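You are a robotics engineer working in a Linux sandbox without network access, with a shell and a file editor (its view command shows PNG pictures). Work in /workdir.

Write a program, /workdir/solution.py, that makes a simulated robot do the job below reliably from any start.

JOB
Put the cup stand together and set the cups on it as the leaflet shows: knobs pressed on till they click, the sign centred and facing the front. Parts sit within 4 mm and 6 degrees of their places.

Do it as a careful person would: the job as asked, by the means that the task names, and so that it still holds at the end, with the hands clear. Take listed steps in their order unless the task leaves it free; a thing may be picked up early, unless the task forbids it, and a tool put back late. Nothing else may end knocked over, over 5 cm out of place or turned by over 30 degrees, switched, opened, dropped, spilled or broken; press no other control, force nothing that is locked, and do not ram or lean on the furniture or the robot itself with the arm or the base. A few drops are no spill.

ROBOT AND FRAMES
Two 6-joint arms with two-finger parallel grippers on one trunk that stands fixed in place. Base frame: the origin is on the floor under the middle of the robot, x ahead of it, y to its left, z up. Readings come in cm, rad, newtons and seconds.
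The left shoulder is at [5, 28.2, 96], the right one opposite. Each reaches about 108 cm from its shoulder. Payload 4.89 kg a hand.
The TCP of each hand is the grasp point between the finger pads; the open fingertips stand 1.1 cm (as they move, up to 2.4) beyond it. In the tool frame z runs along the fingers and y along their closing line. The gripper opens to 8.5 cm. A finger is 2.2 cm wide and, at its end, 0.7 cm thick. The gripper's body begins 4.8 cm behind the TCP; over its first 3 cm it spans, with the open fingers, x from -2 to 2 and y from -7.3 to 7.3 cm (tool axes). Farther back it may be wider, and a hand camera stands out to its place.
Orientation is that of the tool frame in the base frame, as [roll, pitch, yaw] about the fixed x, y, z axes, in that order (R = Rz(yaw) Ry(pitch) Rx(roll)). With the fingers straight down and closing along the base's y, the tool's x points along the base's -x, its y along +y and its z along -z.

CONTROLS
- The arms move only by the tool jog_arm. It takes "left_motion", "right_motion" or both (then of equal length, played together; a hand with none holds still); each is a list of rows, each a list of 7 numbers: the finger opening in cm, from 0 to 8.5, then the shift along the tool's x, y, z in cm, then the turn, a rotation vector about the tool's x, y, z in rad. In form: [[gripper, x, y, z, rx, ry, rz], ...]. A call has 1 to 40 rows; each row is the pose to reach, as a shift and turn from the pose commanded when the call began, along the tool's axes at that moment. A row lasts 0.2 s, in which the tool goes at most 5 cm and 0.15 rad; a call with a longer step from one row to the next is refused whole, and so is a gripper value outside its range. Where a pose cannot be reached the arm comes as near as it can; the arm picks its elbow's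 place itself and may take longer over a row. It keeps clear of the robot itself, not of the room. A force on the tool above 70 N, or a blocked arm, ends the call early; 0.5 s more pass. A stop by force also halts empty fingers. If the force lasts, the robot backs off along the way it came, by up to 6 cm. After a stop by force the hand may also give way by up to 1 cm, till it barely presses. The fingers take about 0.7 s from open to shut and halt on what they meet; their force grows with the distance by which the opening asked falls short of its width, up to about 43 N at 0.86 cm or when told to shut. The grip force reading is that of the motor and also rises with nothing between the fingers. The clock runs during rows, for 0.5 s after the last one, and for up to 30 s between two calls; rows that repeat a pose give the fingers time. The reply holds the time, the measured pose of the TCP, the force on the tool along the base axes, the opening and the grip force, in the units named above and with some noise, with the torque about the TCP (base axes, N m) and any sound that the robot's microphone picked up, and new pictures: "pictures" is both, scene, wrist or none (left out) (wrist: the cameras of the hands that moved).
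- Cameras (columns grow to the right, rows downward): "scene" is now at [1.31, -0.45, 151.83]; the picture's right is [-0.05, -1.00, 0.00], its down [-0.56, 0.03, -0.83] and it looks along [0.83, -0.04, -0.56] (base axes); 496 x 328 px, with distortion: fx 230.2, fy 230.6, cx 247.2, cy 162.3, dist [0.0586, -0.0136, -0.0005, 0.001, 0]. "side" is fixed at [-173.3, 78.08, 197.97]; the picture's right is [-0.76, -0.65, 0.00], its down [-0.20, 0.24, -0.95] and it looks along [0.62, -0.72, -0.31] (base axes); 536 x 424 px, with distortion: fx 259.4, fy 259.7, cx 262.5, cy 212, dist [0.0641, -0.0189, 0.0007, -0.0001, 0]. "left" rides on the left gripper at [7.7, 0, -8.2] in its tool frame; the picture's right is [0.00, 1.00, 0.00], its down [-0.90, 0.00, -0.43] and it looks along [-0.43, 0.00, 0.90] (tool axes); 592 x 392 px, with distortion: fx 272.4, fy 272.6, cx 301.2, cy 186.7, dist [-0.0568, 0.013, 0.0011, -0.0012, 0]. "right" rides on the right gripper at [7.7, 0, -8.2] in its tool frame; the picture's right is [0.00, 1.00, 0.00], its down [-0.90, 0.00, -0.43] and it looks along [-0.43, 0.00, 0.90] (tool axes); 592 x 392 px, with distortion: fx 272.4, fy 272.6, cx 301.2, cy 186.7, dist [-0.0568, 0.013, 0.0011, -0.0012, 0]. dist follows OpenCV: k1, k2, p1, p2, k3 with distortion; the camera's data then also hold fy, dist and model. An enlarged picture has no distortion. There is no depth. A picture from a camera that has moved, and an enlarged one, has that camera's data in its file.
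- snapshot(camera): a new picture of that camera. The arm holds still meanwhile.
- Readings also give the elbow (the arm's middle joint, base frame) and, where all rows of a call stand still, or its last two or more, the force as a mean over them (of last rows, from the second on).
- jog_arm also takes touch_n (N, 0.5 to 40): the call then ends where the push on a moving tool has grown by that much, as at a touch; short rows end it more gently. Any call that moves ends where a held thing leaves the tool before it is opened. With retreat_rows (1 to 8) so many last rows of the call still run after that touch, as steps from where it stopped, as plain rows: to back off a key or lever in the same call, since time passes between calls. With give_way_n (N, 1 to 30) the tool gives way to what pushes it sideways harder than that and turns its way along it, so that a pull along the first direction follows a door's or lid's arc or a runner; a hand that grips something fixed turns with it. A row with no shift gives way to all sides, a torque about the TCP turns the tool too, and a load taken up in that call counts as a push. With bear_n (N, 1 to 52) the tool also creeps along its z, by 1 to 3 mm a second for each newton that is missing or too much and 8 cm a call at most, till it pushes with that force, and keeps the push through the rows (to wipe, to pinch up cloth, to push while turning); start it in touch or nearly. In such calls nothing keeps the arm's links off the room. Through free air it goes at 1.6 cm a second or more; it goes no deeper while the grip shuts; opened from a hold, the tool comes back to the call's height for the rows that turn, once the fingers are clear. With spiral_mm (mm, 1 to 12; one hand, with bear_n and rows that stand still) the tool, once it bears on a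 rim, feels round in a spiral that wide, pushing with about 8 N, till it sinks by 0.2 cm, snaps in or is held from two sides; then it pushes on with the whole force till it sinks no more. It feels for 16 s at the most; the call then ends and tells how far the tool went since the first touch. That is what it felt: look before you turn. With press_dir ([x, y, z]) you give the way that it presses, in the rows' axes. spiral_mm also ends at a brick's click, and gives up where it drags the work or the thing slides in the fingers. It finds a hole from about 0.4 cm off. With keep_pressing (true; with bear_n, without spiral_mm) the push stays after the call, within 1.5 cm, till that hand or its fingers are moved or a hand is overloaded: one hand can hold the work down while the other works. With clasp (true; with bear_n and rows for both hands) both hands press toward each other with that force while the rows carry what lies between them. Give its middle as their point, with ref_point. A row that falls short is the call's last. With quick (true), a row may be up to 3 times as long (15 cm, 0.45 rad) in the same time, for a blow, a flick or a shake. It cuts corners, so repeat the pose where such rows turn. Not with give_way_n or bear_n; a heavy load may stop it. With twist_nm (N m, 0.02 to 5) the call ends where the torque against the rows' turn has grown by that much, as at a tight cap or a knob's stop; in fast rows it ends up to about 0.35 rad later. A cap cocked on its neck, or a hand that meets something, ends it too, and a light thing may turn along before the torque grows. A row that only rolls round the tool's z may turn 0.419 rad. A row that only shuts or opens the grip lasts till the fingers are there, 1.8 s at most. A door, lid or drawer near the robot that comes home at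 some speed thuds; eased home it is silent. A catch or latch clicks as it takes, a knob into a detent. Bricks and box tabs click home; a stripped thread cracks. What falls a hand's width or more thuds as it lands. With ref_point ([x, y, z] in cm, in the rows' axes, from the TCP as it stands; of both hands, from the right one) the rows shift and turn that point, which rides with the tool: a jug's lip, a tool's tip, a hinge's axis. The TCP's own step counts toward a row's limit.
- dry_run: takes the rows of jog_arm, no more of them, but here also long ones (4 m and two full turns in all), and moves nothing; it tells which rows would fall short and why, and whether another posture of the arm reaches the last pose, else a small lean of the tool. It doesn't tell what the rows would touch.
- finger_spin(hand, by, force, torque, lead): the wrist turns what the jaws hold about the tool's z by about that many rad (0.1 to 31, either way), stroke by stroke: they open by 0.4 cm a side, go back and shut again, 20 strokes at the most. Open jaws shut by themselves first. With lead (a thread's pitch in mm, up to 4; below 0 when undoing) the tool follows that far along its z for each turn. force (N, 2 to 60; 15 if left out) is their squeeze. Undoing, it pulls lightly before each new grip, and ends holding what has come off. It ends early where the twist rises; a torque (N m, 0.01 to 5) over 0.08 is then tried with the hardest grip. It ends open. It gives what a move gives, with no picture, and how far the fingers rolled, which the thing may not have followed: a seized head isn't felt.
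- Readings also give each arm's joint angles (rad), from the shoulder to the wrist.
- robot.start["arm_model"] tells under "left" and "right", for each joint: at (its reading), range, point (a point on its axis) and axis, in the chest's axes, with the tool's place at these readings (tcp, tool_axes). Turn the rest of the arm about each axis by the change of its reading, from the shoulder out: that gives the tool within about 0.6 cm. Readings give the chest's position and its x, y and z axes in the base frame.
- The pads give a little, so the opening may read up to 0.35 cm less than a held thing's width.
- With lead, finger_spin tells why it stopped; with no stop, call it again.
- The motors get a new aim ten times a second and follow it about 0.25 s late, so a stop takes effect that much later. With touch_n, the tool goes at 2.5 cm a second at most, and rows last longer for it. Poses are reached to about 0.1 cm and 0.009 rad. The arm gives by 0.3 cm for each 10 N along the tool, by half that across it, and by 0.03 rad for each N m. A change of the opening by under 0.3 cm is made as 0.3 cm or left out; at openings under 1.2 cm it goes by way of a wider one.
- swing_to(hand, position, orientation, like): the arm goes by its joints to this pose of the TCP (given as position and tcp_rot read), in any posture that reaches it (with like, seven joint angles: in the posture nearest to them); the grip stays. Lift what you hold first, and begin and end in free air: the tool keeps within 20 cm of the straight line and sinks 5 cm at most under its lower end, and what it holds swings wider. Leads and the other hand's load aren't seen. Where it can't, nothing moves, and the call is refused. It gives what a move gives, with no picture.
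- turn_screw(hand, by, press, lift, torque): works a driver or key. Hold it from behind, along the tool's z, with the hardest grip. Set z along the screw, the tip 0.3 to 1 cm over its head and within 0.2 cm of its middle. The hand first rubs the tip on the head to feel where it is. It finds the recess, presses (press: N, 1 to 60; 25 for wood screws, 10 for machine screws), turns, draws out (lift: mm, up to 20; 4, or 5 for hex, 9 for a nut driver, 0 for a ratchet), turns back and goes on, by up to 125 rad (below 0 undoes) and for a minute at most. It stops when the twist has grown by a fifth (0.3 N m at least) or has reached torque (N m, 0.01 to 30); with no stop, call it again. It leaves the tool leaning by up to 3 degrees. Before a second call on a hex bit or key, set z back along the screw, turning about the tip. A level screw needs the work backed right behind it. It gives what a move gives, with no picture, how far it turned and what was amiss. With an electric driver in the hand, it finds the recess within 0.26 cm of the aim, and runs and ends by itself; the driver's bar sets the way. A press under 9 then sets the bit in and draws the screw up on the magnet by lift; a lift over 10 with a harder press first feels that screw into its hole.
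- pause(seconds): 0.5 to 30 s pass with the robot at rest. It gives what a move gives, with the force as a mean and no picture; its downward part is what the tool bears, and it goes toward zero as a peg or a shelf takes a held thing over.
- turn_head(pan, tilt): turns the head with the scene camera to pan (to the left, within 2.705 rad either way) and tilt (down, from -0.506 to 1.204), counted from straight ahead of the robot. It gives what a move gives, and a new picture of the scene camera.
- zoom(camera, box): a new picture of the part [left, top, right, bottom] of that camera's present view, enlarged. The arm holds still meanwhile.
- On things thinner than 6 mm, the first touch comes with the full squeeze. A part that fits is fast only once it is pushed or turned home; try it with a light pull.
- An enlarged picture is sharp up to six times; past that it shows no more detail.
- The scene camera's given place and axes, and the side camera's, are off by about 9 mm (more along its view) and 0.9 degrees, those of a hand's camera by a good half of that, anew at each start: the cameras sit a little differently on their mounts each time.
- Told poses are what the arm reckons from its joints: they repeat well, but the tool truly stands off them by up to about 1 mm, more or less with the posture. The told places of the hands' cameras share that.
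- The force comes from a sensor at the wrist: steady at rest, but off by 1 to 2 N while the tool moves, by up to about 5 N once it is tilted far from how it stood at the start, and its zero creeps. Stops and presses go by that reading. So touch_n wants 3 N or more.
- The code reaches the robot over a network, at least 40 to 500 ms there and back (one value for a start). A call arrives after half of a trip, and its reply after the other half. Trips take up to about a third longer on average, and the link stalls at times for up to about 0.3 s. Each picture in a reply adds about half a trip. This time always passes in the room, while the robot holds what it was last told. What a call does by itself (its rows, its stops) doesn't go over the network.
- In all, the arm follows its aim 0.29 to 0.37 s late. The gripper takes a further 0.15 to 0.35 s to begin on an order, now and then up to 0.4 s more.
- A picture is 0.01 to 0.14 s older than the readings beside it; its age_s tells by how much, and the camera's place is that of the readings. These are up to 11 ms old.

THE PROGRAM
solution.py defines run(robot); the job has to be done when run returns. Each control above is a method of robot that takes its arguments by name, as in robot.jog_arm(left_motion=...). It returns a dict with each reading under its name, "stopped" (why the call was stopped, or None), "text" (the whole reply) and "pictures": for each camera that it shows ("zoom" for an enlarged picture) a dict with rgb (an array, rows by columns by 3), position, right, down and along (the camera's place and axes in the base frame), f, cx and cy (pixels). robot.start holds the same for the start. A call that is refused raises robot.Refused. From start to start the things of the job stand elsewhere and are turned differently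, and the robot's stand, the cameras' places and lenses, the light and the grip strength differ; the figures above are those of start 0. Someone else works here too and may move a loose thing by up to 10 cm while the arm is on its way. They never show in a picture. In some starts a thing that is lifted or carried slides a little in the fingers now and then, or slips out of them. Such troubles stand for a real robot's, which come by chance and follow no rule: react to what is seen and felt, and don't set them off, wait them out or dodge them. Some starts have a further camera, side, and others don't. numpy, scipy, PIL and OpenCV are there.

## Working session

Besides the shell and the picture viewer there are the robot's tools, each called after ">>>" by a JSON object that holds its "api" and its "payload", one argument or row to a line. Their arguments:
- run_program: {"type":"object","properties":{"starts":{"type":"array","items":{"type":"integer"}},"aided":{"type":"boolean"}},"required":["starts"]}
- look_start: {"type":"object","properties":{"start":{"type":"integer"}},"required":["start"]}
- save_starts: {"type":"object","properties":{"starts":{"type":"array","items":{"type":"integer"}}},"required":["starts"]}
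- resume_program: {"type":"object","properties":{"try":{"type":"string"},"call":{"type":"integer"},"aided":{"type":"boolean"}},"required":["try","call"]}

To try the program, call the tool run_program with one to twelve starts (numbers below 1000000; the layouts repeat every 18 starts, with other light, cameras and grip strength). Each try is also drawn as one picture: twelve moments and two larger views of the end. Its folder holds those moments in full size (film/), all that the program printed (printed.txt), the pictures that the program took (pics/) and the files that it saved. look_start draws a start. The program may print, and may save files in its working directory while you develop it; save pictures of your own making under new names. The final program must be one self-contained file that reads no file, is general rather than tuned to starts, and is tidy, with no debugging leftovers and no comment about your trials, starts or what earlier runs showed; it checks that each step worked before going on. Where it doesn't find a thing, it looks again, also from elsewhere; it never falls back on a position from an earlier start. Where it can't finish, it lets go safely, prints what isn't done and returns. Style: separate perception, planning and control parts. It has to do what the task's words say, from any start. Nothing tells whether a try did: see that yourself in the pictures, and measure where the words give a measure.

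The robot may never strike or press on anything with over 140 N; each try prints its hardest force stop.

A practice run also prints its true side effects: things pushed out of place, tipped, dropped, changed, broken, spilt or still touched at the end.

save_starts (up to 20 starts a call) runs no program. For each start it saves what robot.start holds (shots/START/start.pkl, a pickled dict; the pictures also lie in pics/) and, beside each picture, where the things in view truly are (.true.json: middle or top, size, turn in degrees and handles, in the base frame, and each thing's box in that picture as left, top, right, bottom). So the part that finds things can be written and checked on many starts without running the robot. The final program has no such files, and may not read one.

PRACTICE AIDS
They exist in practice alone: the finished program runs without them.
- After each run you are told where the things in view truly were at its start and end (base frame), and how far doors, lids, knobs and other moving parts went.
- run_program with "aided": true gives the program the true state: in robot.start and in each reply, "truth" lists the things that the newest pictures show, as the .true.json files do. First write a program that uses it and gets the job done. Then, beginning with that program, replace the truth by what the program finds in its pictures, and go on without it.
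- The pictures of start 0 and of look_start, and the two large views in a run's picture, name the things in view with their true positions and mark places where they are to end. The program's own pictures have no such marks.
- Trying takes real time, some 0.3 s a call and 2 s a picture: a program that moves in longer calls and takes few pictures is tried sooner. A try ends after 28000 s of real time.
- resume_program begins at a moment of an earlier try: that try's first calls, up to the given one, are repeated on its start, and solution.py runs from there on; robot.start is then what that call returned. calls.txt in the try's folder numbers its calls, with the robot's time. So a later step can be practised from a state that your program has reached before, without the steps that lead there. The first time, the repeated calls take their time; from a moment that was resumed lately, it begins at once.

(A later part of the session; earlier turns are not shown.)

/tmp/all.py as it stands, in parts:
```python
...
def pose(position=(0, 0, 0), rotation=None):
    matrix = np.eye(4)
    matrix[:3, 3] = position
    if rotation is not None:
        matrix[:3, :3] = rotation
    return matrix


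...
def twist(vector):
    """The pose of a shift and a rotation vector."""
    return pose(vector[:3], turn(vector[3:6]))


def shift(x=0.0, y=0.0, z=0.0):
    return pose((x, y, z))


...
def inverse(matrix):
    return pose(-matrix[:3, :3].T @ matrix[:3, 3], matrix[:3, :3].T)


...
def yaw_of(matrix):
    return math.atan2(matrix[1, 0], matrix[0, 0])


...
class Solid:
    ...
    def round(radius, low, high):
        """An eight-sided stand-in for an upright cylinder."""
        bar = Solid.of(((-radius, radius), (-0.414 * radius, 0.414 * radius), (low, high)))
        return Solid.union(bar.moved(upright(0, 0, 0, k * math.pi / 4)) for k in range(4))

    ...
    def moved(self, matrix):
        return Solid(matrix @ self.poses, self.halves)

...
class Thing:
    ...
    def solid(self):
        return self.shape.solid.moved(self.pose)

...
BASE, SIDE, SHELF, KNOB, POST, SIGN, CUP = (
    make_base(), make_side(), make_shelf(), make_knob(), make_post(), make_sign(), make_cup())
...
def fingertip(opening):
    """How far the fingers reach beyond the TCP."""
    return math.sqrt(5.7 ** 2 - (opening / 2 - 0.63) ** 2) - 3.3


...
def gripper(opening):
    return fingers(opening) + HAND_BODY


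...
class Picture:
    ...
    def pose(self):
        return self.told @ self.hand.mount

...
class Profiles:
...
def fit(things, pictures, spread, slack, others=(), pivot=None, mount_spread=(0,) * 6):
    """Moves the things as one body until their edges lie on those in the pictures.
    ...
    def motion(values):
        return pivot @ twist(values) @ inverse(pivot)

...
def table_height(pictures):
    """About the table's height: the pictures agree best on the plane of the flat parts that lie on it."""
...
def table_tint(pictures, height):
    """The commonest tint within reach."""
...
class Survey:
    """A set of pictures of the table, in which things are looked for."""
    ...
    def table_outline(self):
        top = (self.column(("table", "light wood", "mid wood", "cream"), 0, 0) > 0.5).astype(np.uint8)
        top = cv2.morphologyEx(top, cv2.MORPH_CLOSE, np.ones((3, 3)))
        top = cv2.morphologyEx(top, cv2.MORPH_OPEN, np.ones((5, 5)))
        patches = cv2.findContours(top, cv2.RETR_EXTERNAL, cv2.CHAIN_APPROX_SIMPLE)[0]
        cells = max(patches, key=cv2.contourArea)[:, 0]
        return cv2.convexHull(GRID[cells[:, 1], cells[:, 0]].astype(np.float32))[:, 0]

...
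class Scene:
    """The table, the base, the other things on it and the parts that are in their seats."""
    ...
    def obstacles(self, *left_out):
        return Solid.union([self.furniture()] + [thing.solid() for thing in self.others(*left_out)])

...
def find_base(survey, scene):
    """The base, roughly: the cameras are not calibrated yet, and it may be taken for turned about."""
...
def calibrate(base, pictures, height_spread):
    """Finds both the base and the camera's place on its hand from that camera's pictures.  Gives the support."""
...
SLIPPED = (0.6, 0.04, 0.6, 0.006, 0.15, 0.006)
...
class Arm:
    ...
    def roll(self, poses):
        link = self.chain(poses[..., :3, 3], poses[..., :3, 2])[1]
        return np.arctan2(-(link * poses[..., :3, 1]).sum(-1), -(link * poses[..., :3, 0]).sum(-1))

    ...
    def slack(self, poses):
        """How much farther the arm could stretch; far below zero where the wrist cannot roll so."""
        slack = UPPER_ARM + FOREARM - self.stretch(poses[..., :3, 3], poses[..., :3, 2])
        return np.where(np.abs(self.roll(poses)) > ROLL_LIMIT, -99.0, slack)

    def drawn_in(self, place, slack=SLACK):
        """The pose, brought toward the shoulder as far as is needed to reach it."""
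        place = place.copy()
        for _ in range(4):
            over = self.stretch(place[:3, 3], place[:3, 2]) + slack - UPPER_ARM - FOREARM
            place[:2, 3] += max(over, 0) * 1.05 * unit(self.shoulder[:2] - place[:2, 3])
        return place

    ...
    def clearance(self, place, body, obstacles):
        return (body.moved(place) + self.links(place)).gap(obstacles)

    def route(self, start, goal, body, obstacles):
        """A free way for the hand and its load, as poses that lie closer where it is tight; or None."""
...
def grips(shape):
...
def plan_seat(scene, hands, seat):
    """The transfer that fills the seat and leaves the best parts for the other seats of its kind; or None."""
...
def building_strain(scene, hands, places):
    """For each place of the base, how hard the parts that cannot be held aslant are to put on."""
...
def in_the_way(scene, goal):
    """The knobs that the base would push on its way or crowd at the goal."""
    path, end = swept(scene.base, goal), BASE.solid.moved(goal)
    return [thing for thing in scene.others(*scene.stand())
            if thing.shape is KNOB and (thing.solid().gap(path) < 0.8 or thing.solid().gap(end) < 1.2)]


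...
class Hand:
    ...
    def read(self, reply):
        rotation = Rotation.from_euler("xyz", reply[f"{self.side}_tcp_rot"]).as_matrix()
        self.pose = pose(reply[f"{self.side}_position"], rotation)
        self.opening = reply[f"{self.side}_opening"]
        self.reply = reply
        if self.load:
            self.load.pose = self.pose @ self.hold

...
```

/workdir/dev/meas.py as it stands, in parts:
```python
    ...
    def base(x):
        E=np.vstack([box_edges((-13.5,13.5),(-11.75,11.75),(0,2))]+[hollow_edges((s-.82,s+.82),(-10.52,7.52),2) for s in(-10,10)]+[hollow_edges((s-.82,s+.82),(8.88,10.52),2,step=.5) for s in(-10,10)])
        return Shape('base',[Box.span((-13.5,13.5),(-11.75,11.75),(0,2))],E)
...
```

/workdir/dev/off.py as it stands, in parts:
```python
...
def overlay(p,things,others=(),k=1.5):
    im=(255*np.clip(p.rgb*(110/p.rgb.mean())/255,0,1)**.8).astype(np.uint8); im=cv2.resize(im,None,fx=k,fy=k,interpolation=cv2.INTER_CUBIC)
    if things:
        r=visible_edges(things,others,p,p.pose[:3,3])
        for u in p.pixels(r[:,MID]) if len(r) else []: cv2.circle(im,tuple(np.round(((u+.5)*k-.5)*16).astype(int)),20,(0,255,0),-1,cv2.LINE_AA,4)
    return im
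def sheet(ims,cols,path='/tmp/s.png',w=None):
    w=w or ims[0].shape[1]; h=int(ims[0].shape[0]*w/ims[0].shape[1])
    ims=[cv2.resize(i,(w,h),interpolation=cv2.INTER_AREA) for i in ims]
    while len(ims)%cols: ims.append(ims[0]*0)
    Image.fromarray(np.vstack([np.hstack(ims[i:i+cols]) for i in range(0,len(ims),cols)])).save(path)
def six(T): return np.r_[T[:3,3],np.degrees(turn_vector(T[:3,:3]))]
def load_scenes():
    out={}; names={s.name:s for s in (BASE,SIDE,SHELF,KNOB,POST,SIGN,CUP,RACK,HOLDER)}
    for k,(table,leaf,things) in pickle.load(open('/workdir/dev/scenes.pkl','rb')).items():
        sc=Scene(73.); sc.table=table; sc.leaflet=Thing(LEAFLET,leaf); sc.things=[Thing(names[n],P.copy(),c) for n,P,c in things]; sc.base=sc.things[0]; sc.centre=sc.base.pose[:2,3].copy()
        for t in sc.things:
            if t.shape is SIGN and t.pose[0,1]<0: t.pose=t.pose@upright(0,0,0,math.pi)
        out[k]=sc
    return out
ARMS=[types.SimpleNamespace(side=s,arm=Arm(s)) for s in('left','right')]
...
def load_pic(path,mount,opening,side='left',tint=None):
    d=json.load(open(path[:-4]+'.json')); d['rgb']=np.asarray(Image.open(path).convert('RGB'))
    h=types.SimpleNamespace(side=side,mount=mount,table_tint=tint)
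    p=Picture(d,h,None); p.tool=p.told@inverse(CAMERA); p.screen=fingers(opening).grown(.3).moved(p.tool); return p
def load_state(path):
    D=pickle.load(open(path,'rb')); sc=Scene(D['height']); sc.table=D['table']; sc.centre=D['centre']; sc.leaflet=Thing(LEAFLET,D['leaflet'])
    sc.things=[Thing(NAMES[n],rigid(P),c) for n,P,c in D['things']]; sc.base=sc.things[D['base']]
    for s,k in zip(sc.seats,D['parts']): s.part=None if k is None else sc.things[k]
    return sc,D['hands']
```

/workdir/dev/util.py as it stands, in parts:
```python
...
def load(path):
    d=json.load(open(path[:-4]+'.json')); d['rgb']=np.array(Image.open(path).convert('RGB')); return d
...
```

```bash
cd /workdir; cat > /tmp/t.py <<'E'
exec(open('/workdir/dev/off.py').read())
t,l,th,m=pickle.load(open('/workdir/runs/015_start0/scene.pkl','rb'))
g=[g for g in grips(SHELF) if abs(g.pose[0,3]+2)<.2 and g.pose[2,2]<-.999 and g.pose[0,0]<0][0]
ims=[]
for n in ('155','158'):
    p=load_pic(f'/workdir/runs/015_start0/pics/{n}_left.png',m[0],5.6)
    pivot=p.tool@shift(z=fingertip(5.6)-.45); R=[]
    for x,z,ry in itertools.product((-.8,0,.8),(0,.6),(0,.08,.16,.24,-.08,-.16)):
        T=Thing(SHELF,pivot@twist([x,0,z,0,ry,0])@inverse(pivot)@p.tool@inverse(g.pose)); t0=time.time()
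        f=fit([T],[p],SLIPPED,.6,[],pivot); T.pose=f.motion@T.pose
        R.append((f.support,(x,z,ry),six(inverse(pivot)@T.pose@g.pose@inverse(p.tool)@pivot),T))
    R.sort(key=lambda r:-r[0])
    for r in R[:4]: print(n,*r[:3])
    ims.append(overlay(p,[R[0][3]]))
sheet(ims,2,'/tmp/v.png')
E
python /tmp/t.py
```

```text
155 0.7625704961467763 (0.8, 0.6, 0.24) [ 0.58  0.04  0.19 -0.08 21.69 -0.03]
155 0.4294789421169656 (0, 0, 0.24) [ 0.1  -0.02  0.15  0.14 19.47  0.52]
155 0.4292245314146082 (-0.8, 0.6, 0.24) [-0.64 -0.03  0.5   0.14 20.12  0.62]
155 0.32985014163929494 (0, 0.6, 0.24) [-0.06 -0.01  0.73  0.04 17.39  0.25]
158 0.3432541684524435 (0, 0.6, 0.16) [-0.16 -0.    0.39 -0.   14.16 -0.16]
158 0.3412052691476235 (-0.8, 0, 0.16) [-0.35  0.01 -0.24  0.02  8.64 -0.02]
158 0.33376127964741487 (0, 0, 0.24) [-0.15  0.01  0.08  0.01 16.23 -0.07]
158 0.3242991873260702 (-0.8, 0, 0.24) [-0.72  0.01 -0.02  0.03 11.86  0.15]
```

View /tmp/v.png

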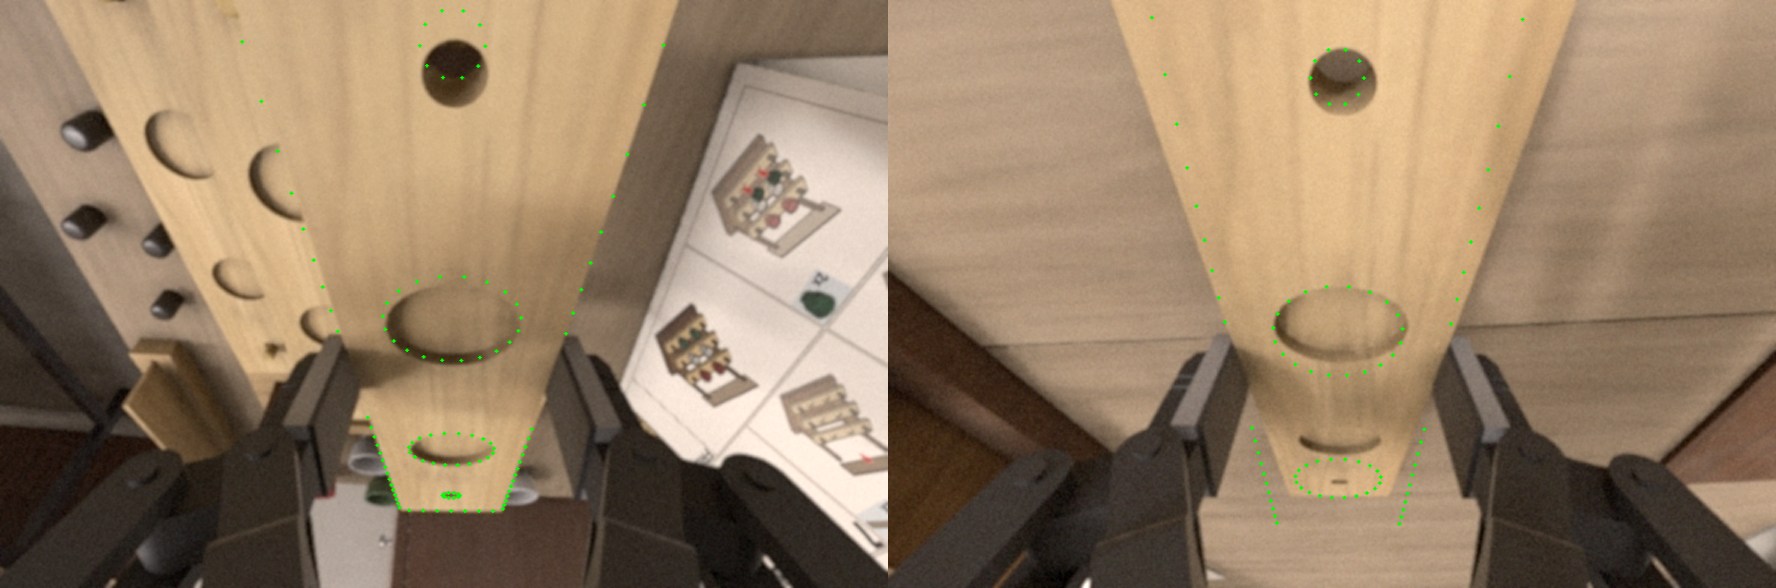

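```bash
cd /workdir; for r in 015_start0 015_start110 015_start112; do echo $r; grep -A12 "^TAKE \(shelf\|sign\|side\)" runs/$r/dev.log | grep "^TAKE\|_shelf\|_sign \|_side\|n1 g0.0" | sed 's/  */ /g' | cut -c1-110 | awk '/^TAKE/{printf "\n%s",$0; k=0; next} /op/{printf " op %s", $(NF-4); next} {k++; if(k==2) printf " | %s",$0}'; echo; done; grep -n "grasp_force\|grip force" runs/015_start0/calls.txt | head -3; sed -n 150,156p runs/015_start0/calls.txt | cut -c1-300
```

```text
015_start0

TAKE side right cost 2.7 grip [-0. 3.82 9.07] tilt 0.30 op 1.6 |  f004_side #51 sup 0.88 n 49 d [ 0.02 -0.03 0.01 -0.05 -0.02 -0.02] OK
TAKE side right cost 0.7 grip [-0. 3.91 9.09] tilt 0.15 op 1.6 |  f009_side #67 sup 0.92 n 49 d [ 0.02 -0.03 0.04 0.02 -0.08 -0.09] OK op 1.6
TAKE shelf left cost 0.6 grip [2. 0. 2.22] tilt 0.00 op 5.6 |  f014_shelf #84 sup 0.97 n 55 d [ 0.02 0.11 -0.01 -0.1 0.09 0.2 ] OK
TAKE shelf left cost 0.6 grip [-2. 0. 2.22] tilt 0.00 op 5.6 |  f019_shelf #99 sup 0.81 n 55 d [ 0.02 0.1 0.04 -0.1 0.03 0.32] OK
TAKE shelf left cost 2.6 grip [ 2.32 -0. 2.46] tilt 0.30
TAKE shelf left cost 2.6 grip [ 2.32 -0. 2.46] tilt 0.30 op 5.6 |  f041_shelf #126 sup 0.48 n 100 d [-0.13 0. -0.09 0.3 2.5 0.71] BAD
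015_start110

TAKE side right cost 2.7 grip [-0. 3.82 9.07] tilt 0.30 op 1.59 |  f032_side #107 sup 0.81 n 52 d [ 0.01 0.01 0.02 -0.06 -0.05 0.12] OK op 1.59
TAKE side right cost 0.7 grip [-0. 3.91 9.09] tilt 0.15 op 1.59 |  f037_side #122 sup 0.82 n 52 d [ 0. -0. 0.01 -0.07 -0.05 0.02] OK op 1.59
TAKE shelf left cost 0.5 grip [-2. 0. 2.22] tilt 0.00 op 5.61 |  f042_shelf #138 sup 1.00 n 66 d [ 0.08 0.05 0.03 -0.06 -0.05 0.11] OK
TAKE shelf left cost 1.1 grip [-2.16 0. 2.36] tilt 0.15 op 5.61 |  f047_shelf #153 sup 0.89 n 74 d [ 0.05 0.03 0.03 -0.01 0.35 0.19] OK op 5.61
TAKE shelf right cost 3.2 grip [-2.16 0. 2.36] tilt 0.15 op 5.61 |  f052_shelf #169 sup 0.90 n 73 d [-0.01 0.03 -0.01 -0.02 0.2 0.01] OK
TAKE sign right cost 3.7 grip [ 0.09 -0. 4.18] tilt 0.15 op 0.48 |  f097_sign #315 sup 0.94 n 18 d [-0. 0.05 -0. 0.06 0.02 0.12] OK
015_start112

TAKE side right cost 2.8 grip [-0. 3.82 9.07] tilt 0.30 op 1.6 |  f022_side #133 sup 0.89 n 49 d [ 0.03 0.03 0. -0.03 -0.01 0.05] OK
TAKE side right cost 0.1 grip [0. 4. 9.1] tilt 0.00 op 1.6 |  f027_side #149 sup 0.93 n 55 d [ 0.02 0.05 0.02 0.05 0.05 -0.07] OK op 1.6
TAKE shelf left cost 0.6 grip [-2. 0. 2.22] tilt 0.00 op 5.59 |  f032_shelf #165 sup 0.96 n 47 d [-0.1 0.05 0.09 -0.13 0.27 -0.2 ] OK
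TAKE shelf left cost 0.6 grip [-2. 0. 2.22] tilt 0.00 op 5.59 |  f037_shelf #180 sup 0.83 n 47 d [-0.02 0.05 0.02 -0.04 -0.01 -0.02] OK op 5.59
TAKE shelf left cost 0.6 grip [-2. 0. 2.22] tilt 0.00 op 5.59 |  f042_shelf #195 sup 0.74 n 47 d [-0.01 0.04 0.04 -0.03 -0.1 0.09] OK op 5.59
```

```bash
cd /workdir; sed -i 's/^g=.*/g=[g for g in grips(SHELF) if abs(g.pose[0,3]-2.32)<.05 and abs(g.pose[2,3]-2.46)<.05 and g.pose[0,0]>0][0]/' /tmp/t.py; python /tmp/t.py
```

```text
155 0.912117393553257 (-0.8, 0.6, 0.08) [ 0.03  0.06  0.16 -0.04  4.58  0.04]
155 0.901326679852274 (0, 0.6, 0.08) [ 0.03  0.06  0.16 -0.05  4.58  0.05]
155 0.9012211011515723 (0, 0.6, 0) [ 0.03  0.06  0.15 -0.05  4.58  0.05]
155 0.8911255660984253 (0, 0, 0) [ 0.03  0.06  0.15 -0.02  4.59  0.03]
158 0.9437368613902969 (0, 0.6, 0.16) [0.06 0.06 0.29 0.01 7.08 0.07]
158 0.94372326069408 (0, 0.6, 0.08) [0.06 0.06 0.29 0.01 7.08 0.07]
158 0.9436632568788047 (-0.8, 0.6, 0.16) [0.06 0.06 0.3  0.03 7.08 0.06]
158 0.9435998443100188 (0, 0, 0.16) [0.06 0.06 0.29 0.04 7.08 0.06]
```

```bash
cd /workdir; ls runs/015_start112/state* | tr '\n' ' '; grep -A3 "FILL post" runs/015_start112/dev.log | head -4 | cut -c1-150; cat > /tmp/t.py <<'E'
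exec(open('/workdir/dev/off.py').read())
fs=sorted(glob.glob('/workdir/runs/015_start112/state_*'),key=lambda f:int(f.split('_')[-1][:-4]))
sc,h=load_state([f for f in fs if int(f.split('_')[-1][:-4])<319][-1])
seat=[s for s in sc.seats if not s.part][0]
tr=plan_seat(sc,ARMS,seat); arm=tr.hand.arm
print(tr.hand.side,tr.grip, six(tr.start),six(tr.goal))
a=shift(z=3.5)@tr.start@tr.grip.pose; b=shift(z=2.9)@tr.goal@tr.grip.pose
body=gripper(1.6)+POST.solid.moved(inverse(tr.grip.pose)); obs=sc.obstacles(tr.thing)
print(arm.slack(a),arm.slack(b),arm.roll(a),arm.roll(b))
for z in (0,3,6,10,14,19,25):
    A,B=shift(z=z)@a,shift(z=z)@b
    print(z,arm.slack(A),arm.slack(B),arm.clearance(arm.drawn_in(A),body,obs),arm.clearance(arm.drawn_in(B),body,obs),arm.drawn_in(B)[:3,3])
print(arm.route(a,b,body,obs) is None)
E
python /tmp/t.py
```

```text
runs/015_start112/state_124.pkl runs/015_start112/state_141.pkl runs/015_start112/state_156.pkl runs/015_start112/state_172.pkl runs/015_start112/state_187.pkl runs/015_start112/state_202.pkl runs/015_start112/state_218.pkl runs/015_start112/state_235.pkl runs/015_start112/state_252.pkl runs/015_start112/state_269.pkl runs/015_start112/state_286.pkl runs/015_start112/state_295.pkl runs/015_start112/state_315.pkl runs/015_start112/state_338.pkl runs/015_start112/state_361.pkl runs/015_start112/state_384.pkl FILL post [-10.    9.7   0.4]
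TAKE post right cost 2.7 grip [-0.   -0.18 18.07] tilt 0.30
 #316 t644 r n8 g3.3  -> [ 73.99 -27.96  95.94] op 3.24 F [0.0, 0.1, -1.7]  
  f086_post #317 sup 0.97 n 59 d [ 0.02 -0.01  0.    0.    0.   -0.68] OK
right Grip(pose=array([[-0.  , -1.  ,  0.  , -0.  ],
       [-0.96,  0.  ,  0.3 , -0.18],
       [-0.3 ,  0.  , -0.96, 18.07],
       [ 0.  ,  0.  ,  0.  ,  1.  ]]), width=1.6, opening=3.3, cost=np.float64(2.11)) [ 74.18 -27.96  73.49  -0.    -0.   -90.04] [ 83.39   8.01  73.39   0.     0.   -86.68]
26.778399332402564 4.228487545285347 -0.01075463662635255 -0.3849032210297662
0 26.778399332402564 4.228487545285347 1.5000000000000018 1.3000000000000131 [83.21  8.   94.36]
3 25.65762650554511 3.448502047764009 3.2499999999999973 1.3999999999999977 [83.21  8.   97.36]
6 24.401544227676425 2.562407027275711 3.999999999999999 1.4000000000000048 [ 83.21   8.   100.36]
10 22.53131253305645 1.2220058576240689 3.999999999999999 1.5999999999999943 [ 83.21   8.   104.36]
14 20.456599382229236 -0.29180727880078905 3.999999999999999 2.9000000000000217 [ 81.86   7.12 108.36]
19 17.606086111365727 -2.413569716328496 3.999999999999999 5.0 [ 79.84   5.81 113.36]
25 13.856351722762227 -5.271351547042357 5.0 5.0 [ 76.92   3.92 119.36]
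True
```

```bash
cd /workdir; cat > /tmp/t.py <<'E'
exec(open('/workdir/dev/off.py').read())
for k,sc in load_scenes().items():
    here=sc.base.pose; xs=np.arange(0,-19,-2.)
    places=np.array([shift(x,y)@here for x in xs for y in (-3,0,3)])
    c=building_strain(sc,ARMS,places).reshape(len(xs),3).min(1)
    print(k,here[:2,3],round(math.degrees(yaw_of(here))),'front',sc.table[:,0].min().round(),' '.join(f'{v:.0f}/{len(in_the_way(sc,shift(x)@here))}' for v,x in zip(c,xs)))
E
python /tmp/t.py
```

```text
100 [90.47 -7.75] -98 front 64.0 142/0 38/0 30/2 24/4 20/5 16/6 13/6 11/6 10/6 9/6
101 [83.38 -1.65] -94 front 59.0 22/0 18/0 16/2 13/3 10/5 8/5 7/5 6/5 6/5 5/5
102 [ 85.96 -12.69] -84 front 59.0 72/0 70/1 15/3 11/3 7/6 6/6 5/6 4/6 4/6 4/6
103 [89.82 -0.24] -4 front 64.0 88/0 83/1 79/2 24/4 20/4 17/4 14/4 12/4 11/4 9/4
104 [94.56  2.04] -86 front 64.0 159/0 149/2 92/4 86/4 81/4 28/5 23/6 19/6 17/6 15/6
105 [85.59 -8.71] -91 front 59.0 75/0 20/2 16/3 12/3 10/4 8/6 7/6 6/6 6/6 5/6
106 [93.14 -7.92] -79 front 64.0 148/0 93/0 86/1 81/2 77/2 73/2 71/6 16/6 11/6 8/6
107 [85.43 -2.41] -84 front 59.0 76/0 25/0 21/2 15/2 11/4 9/6 7/6 5/6 5/6 4/6
108 [84.86 -2.93] -96 front 59.0 26/0 21/0 17/2 14/4 12/5 10/6 9/6 7/6 7/6 7/6
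```

```bash
cd /workdir; cat >> dev/off.py <<'E'
def load_run(run,lo=1,hi=60,openings={}):
    hands={s:types.SimpleNamespace(side=s,mount=np.eye(4),table_tint=None) for s in('left','right')}; out=[]
    calls={int(l.split()[0].rstrip(':.')):l for l in open(f'/workdir/runs/{run}/calls.txt') if l[:1].isdigit() or l.strip()[:1].isdigit()}
    for f in sorted(glob.glob(f'/workdir/runs/{run}/pics/*.png')):
        n=int(f.split('/')[-1].split('_')[0]); kind=f.split('_')[-1][:-4]
        if lo<=n<=hi and kind in('left','right','zoom'):
            d=json.load(open(f[:-4]+'.json')); side=kind if kind!='zoom' else d.get('camera') or ('left' if 'left' in calls.get(n,'') else 'right')
            p=load_pic(f,None,openings.get(n,8.5)); p.hand=hands[side]; p.n=n; out.append(p)
    return hands,out
E
sed -n 1,24p runs/015_start111/calls.txt | cut -c1-90 | tail -9; cat runs/015_start111/pics/018_zoom.json
```

```text
16 31.6 s zoom
17 37.3 s jog_arm
18 37.6 s zoom
19 43.0 s jog_arm
20 43.3 s zoom
21 46.5 s jog_arm
22 51.7 s jog_arm
23 52.0 s zoom
24 55.7 s jog_arm
{"position": [75.11, 4.07, 106.55], "right": [-0.0048, 1.0, 0.0019], "down": [0.8323, 0.003, 0.5543], "along": [0.5543, 0.0042, -0.8323], "f": 475.4, "cx": 304.6, "cy": 313.0, "age_s": 0.115}
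```

```bash
cd /workdir; python - <<'E'
s=open('/workdir/dev/off.py').read()
s=s[:s.index('def load_run')]+'''def load_survey(run):
    hands={s:types.SimpleNamespace(side=s,mount=np.eye(4),table_tint=None) for s in('left','right')}; out=[]
    fs=[f for f in sorted(glob.glob(f'/workdir/runs/{run}/pics/*.png')) if '/000_' not in f]
    for f,side in zip(fs,'llrrllllrrrr'):
        p=load_pic(f,None,8.5); p.hand=hands['left' if side=='l' else 'right']; out.append(p)
    return hands,out
'''
open('/workdir/dev/off.py','w').write(s)
E
cat > /tmp/t.py <<'E'
exec(open('/workdir/dev/off.py').read())
hands,P=load_survey('015_start111'); pictures=P[:4]
scene=Scene(table_height(pictures))
for h in hands.values(): h.table_tint=table_tint([p for p in pictures if p.hand is h],scene.height)
sv=Survey(pictures,scene.height); scene.table=sv.table_outline(); scene.base=find_base(sv,scene)
print(scene.height,six(scene.base.pose)); ims=[]
for h,hs in zip(hands.values(),(2,.1)):
    views=[p for p in P if p.hand is h]
    print(calibrate(scene.base,views,hs),six(scene.base.pose),six(h.mount))
    for k in range(3): print('  ',calibrate(scene.base,views,hs),six(scene.base.pose),six(h.mount))
    print([round(fit([scene.base],[v],(.01,)*6,.1).support,2) for v in views])
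    ims+=[overlay(v,[scene.base]) for v in views[2:5]]
sheet(ims,3,'/tmp/v.png',660)
E
python /tmp/t.py
```

```text
73.5 [88.8   4.   73.5   0.    0.   92.25]
0.9788618510282244 [ 90.08   3.73  72.85   0.     0.   -89.01] [ 0.08  0.47  0.75 -0.28 -0.2  -0.08]
   0.9788618510282244 [ 90.08   3.73  72.85   0.     0.   -89.01] [ 0.08  0.47  0.75 -0.28 -0.2  -0.08]
   0.9788622535617223 [ 90.08   3.73  72.85   0.     0.   -89.01] [ 0.08  0.47  0.75 -0.28 -0.2  -0.08]
   0.9788618510282244 [ 90.08   3.73  72.85   0.     0.   -89.01] [ 0.08  0.47  0.75 -0.28 -0.2  -0.08]
[0.98, 0.99, 0.98, 1.0, 0.95, 0.98]
0.9515892983230864 [ 90.02   3.76  73.17   0.     0.   -89.2 ] [-0.37 -0.17 -0.93 -0.35 -0.49  0.39]
   0.9515761511230899 [ 90.02   3.76  73.18   0.     0.   -89.2 ] [-0.37 -0.17 -0.93 -0.35 -0.49  0.39]
   0.9515765619675685 [ 90.02   3.76  73.18   0.     0.   -89.2 ] [-0.37 -0.17 -0.93 -0.35 -0.49  0.39]
   0.9515765936230884 [ 90.02   3.76  73.18   0.     0.   -89.2 ] [-0.37 -0.17 -0.93 -0.35 -0.49  0.39]
[0.8, 0.99, 0.99, 1.0, 0.94, 1.0]
```

View /tmp/v.png

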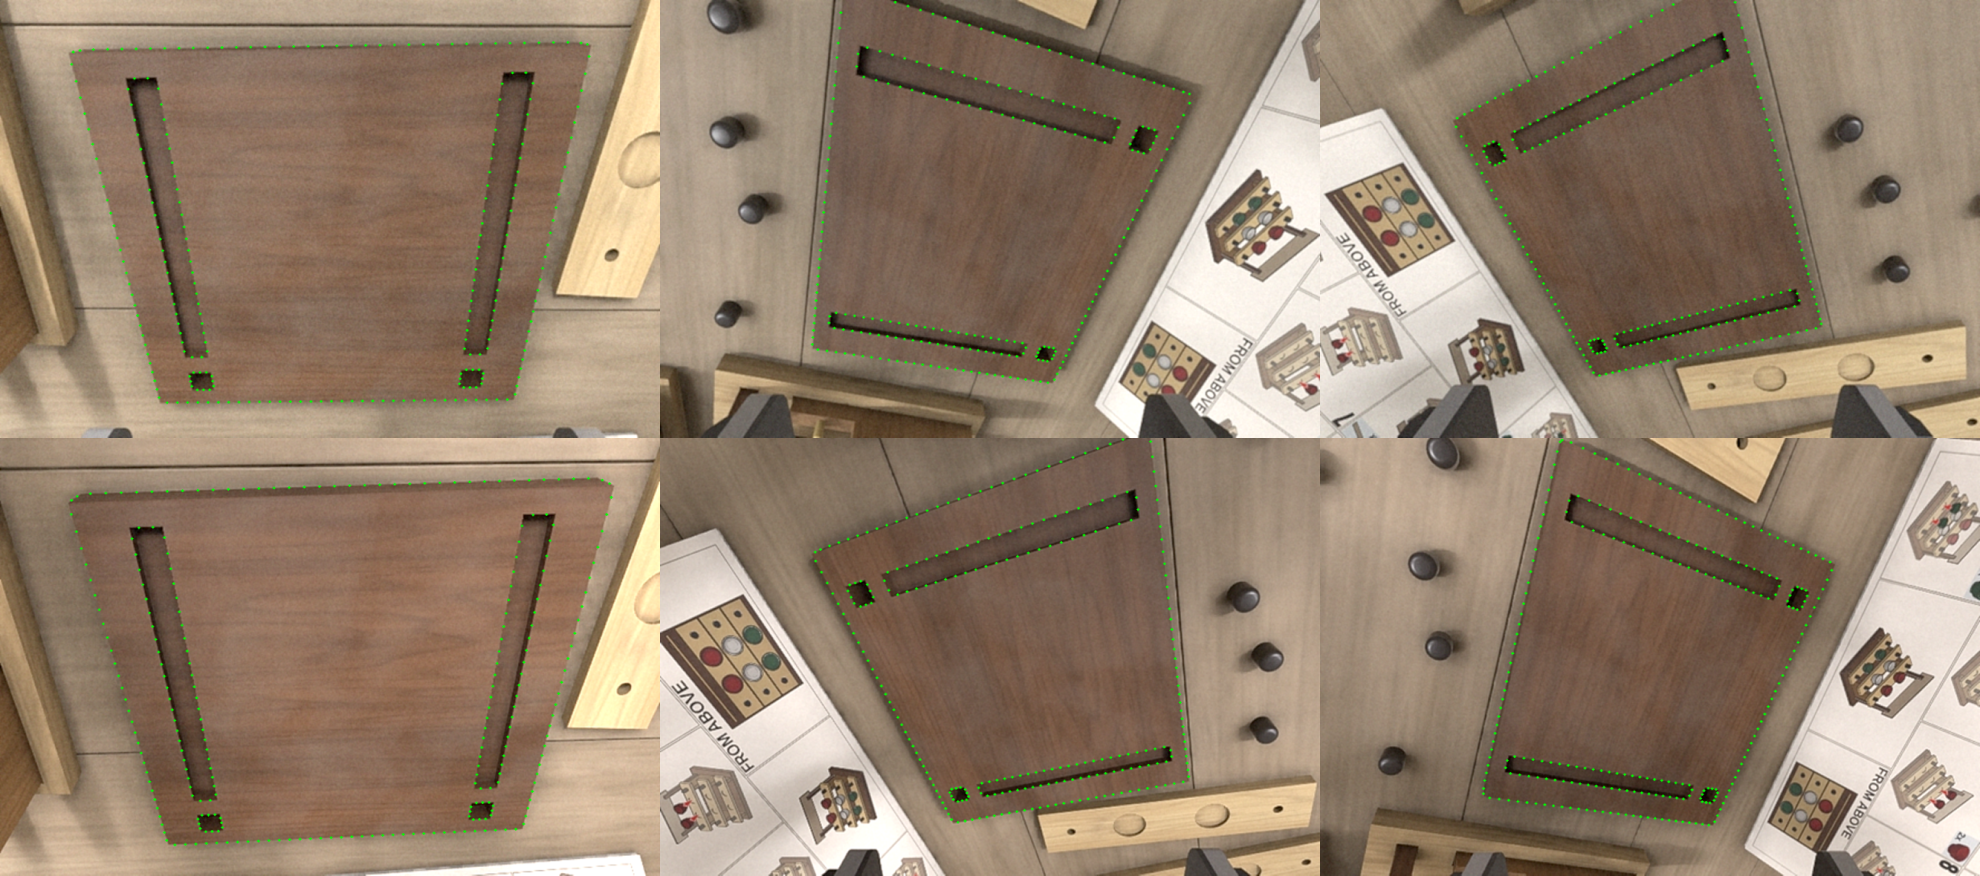

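```bash
cd /workdir; cat dev/sub.py; cat dev/t_plan.py; grep -h "bear_n\|heard" runs/015_start110/dev.log | sed 's/  */ /g' | cut -c1-130; grep -A1 "misfit" runs/015_start110/dev.log | grep -v "misfit \[0. 0.\]" | grep misfit; grep "_base" runs/015_start110/dev.log | awk '{printf "%s/%s ",$4,$6}'
```

```text
def sub(p,*pairs):
    p='/workdir/dev/'+p; s=open(p).read()
    for a,b in pairs:
        assert s.count(a)>=1,(p,a)
        s=s.replace(a,b)
    open(p,'w').write(s)
def between(p,a,b,new):
    p='/workdir/dev/'+p; s=open(p).read(); i=s.index(a); j=s.index(b,i) if b else len(s)
    open(p,'w').write(s[:i]+new+s[j:])
exec(open('/workdir/dev/off.py').read())
SC=load_scenes()
def tilt(t): return round(math.acos(-t.grip.pose[2,2]),2)
for k,sc in SC.items():
    if len(sys.argv)>1 and k not in sys.argv[1:]: continue
    t0=time.time(); g=plan_site(sc,ARMS); way=in_the_way(sc,g)
    print(k,six(sc.base.pose)[[0,1,5]],'->',six(g)[[0,1,5]],'park',len(way),round(time.time()-t0,1),'s')
    for th in way:
        t=plan_parking(sc,ARMS,th,swept(sc.base,g))
        if not t: print('  NO PARK'); continue
        th.pose=t.goal
    t=plan_slide(sc,ARMS,g); print('  slide',t and (t.hand.side,t.grip.pose[:2,3],round(t.cost,1)))
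    sc.base.pose=g; out=[]
    for seat in sc.seats:
        t=plan_transfer(sc,ARMS,sc.loose(seat),g@seat.pose,seat.depth)
        if not t:
            t=plan_stopover(sc,ARMS,sc.loose(seat),g@seat.pose,seat.depth)
            if not t: out.append(seat.name+' NONE'); continue
            t.thing.pose=t.goal; out.append('STOP'); t=plan_transfer(sc,ARMS,sc.loose(seat),g@seat.pose,seat.depth)
        a=t.hand.arm; body=gripper(t.grip.width)+t.thing.shape.solid.moved(inverse(t.grip.pose))
        r=a.route(shift(z=lift_out(t.thing))@t.start@t.grip.pose,shift(z=seat.depth+HOVER)@t.goal@t.grip.pose,body,sc.obstacles(t.thing))
        out.append(f"{seat.shape.name[:3]}{t.hand.side[0].upper()} {t.cost:.0f}/{tilt(t)}/{len(r) if r else 'NOROUTE'}")
        t.thing.pose=t.goal; seat.part=t.thing
    print('  ',' '.join(out),round(time.time()-t0,1),'s')
 #188 t438 r n7 g0.0 {'bear_n': 20} -> [81.97 -3.08 87.96] op 1.77 F [-0.7, -1.2, 19.8] {'heard': 'snap'}
 #204 t470 r n7 g0.0 {'bear_n': 20} -> [ 83.89 -23.09 87.78] op 1.77 F [-1.2, -1.2, 20.4] {'heard': 'snap'}
 #220 t502 r n7 g0.0 {'bear_n': 20} -> [76.06 -3.74 84.49] op 1.77 F [-2.5, -2.0, 19.2] {'heard': 'snap'}
 #236 t532 r n7 g0.0 {'bear_n': 20} -> [ 77.92 -23.66 84.33] op 1.77 F [-0.7, -0.7, 18.1] {'heard': 'snap'}
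 #252 t562 r n7 g0.0 {'bear_n': 20} -> [70.08 -4.31 80.92] op 1.77 F [-2.4, -2.8, 20.3] {'heard': 'snap'}
 #268 t595 r n7 g0.0 {'bear_n': 20} -> [ 71.98 -24.24 80.84] op 1.8 F [-1.3, -0.8, 17.0] {'heard': 'snap'}
 #284 t629 r n5 g0.0 {'bear_n': 12} -> [86.98 -2.75 91.68] op 1.59 F [-0.2, 0.0, 10.8] 
 #319 t703 r n5 g0.0 {'bear_n': 12} -> [ 88.27 -12.84 94.38] op 0.48 F [0.1, 0.4, 12.0] 
  misfit [0.08 0.05]
  misfit [0.07 0.2 ]
  misfit [0.21 0.46]
0.98/988 0.99/128 1.00/128 1.00/79 0.99/142 0.89/72 0.85/123 0.93/40 0.77/163 0.80/93 0.80/282 0.76/115 0.82/190 0.97/75 0.89/159 0.97/79 0.92/128 0.98/75 0.90/229 0.99/76 0.89/194 0.91/66 0.80/185 0.77/79 0.77/166 1.00/64 0.88/297 0.89/90 0.84/416 0.94/312 0.89/785 0.92/112 0.94/266 0.86/118 0.84/279 0.89/120 0.93/302 0.83/138 0.79/317 0.74/112 0.74/249 0.80/113 0.78/112 0.85/272 0.86/3352 
```

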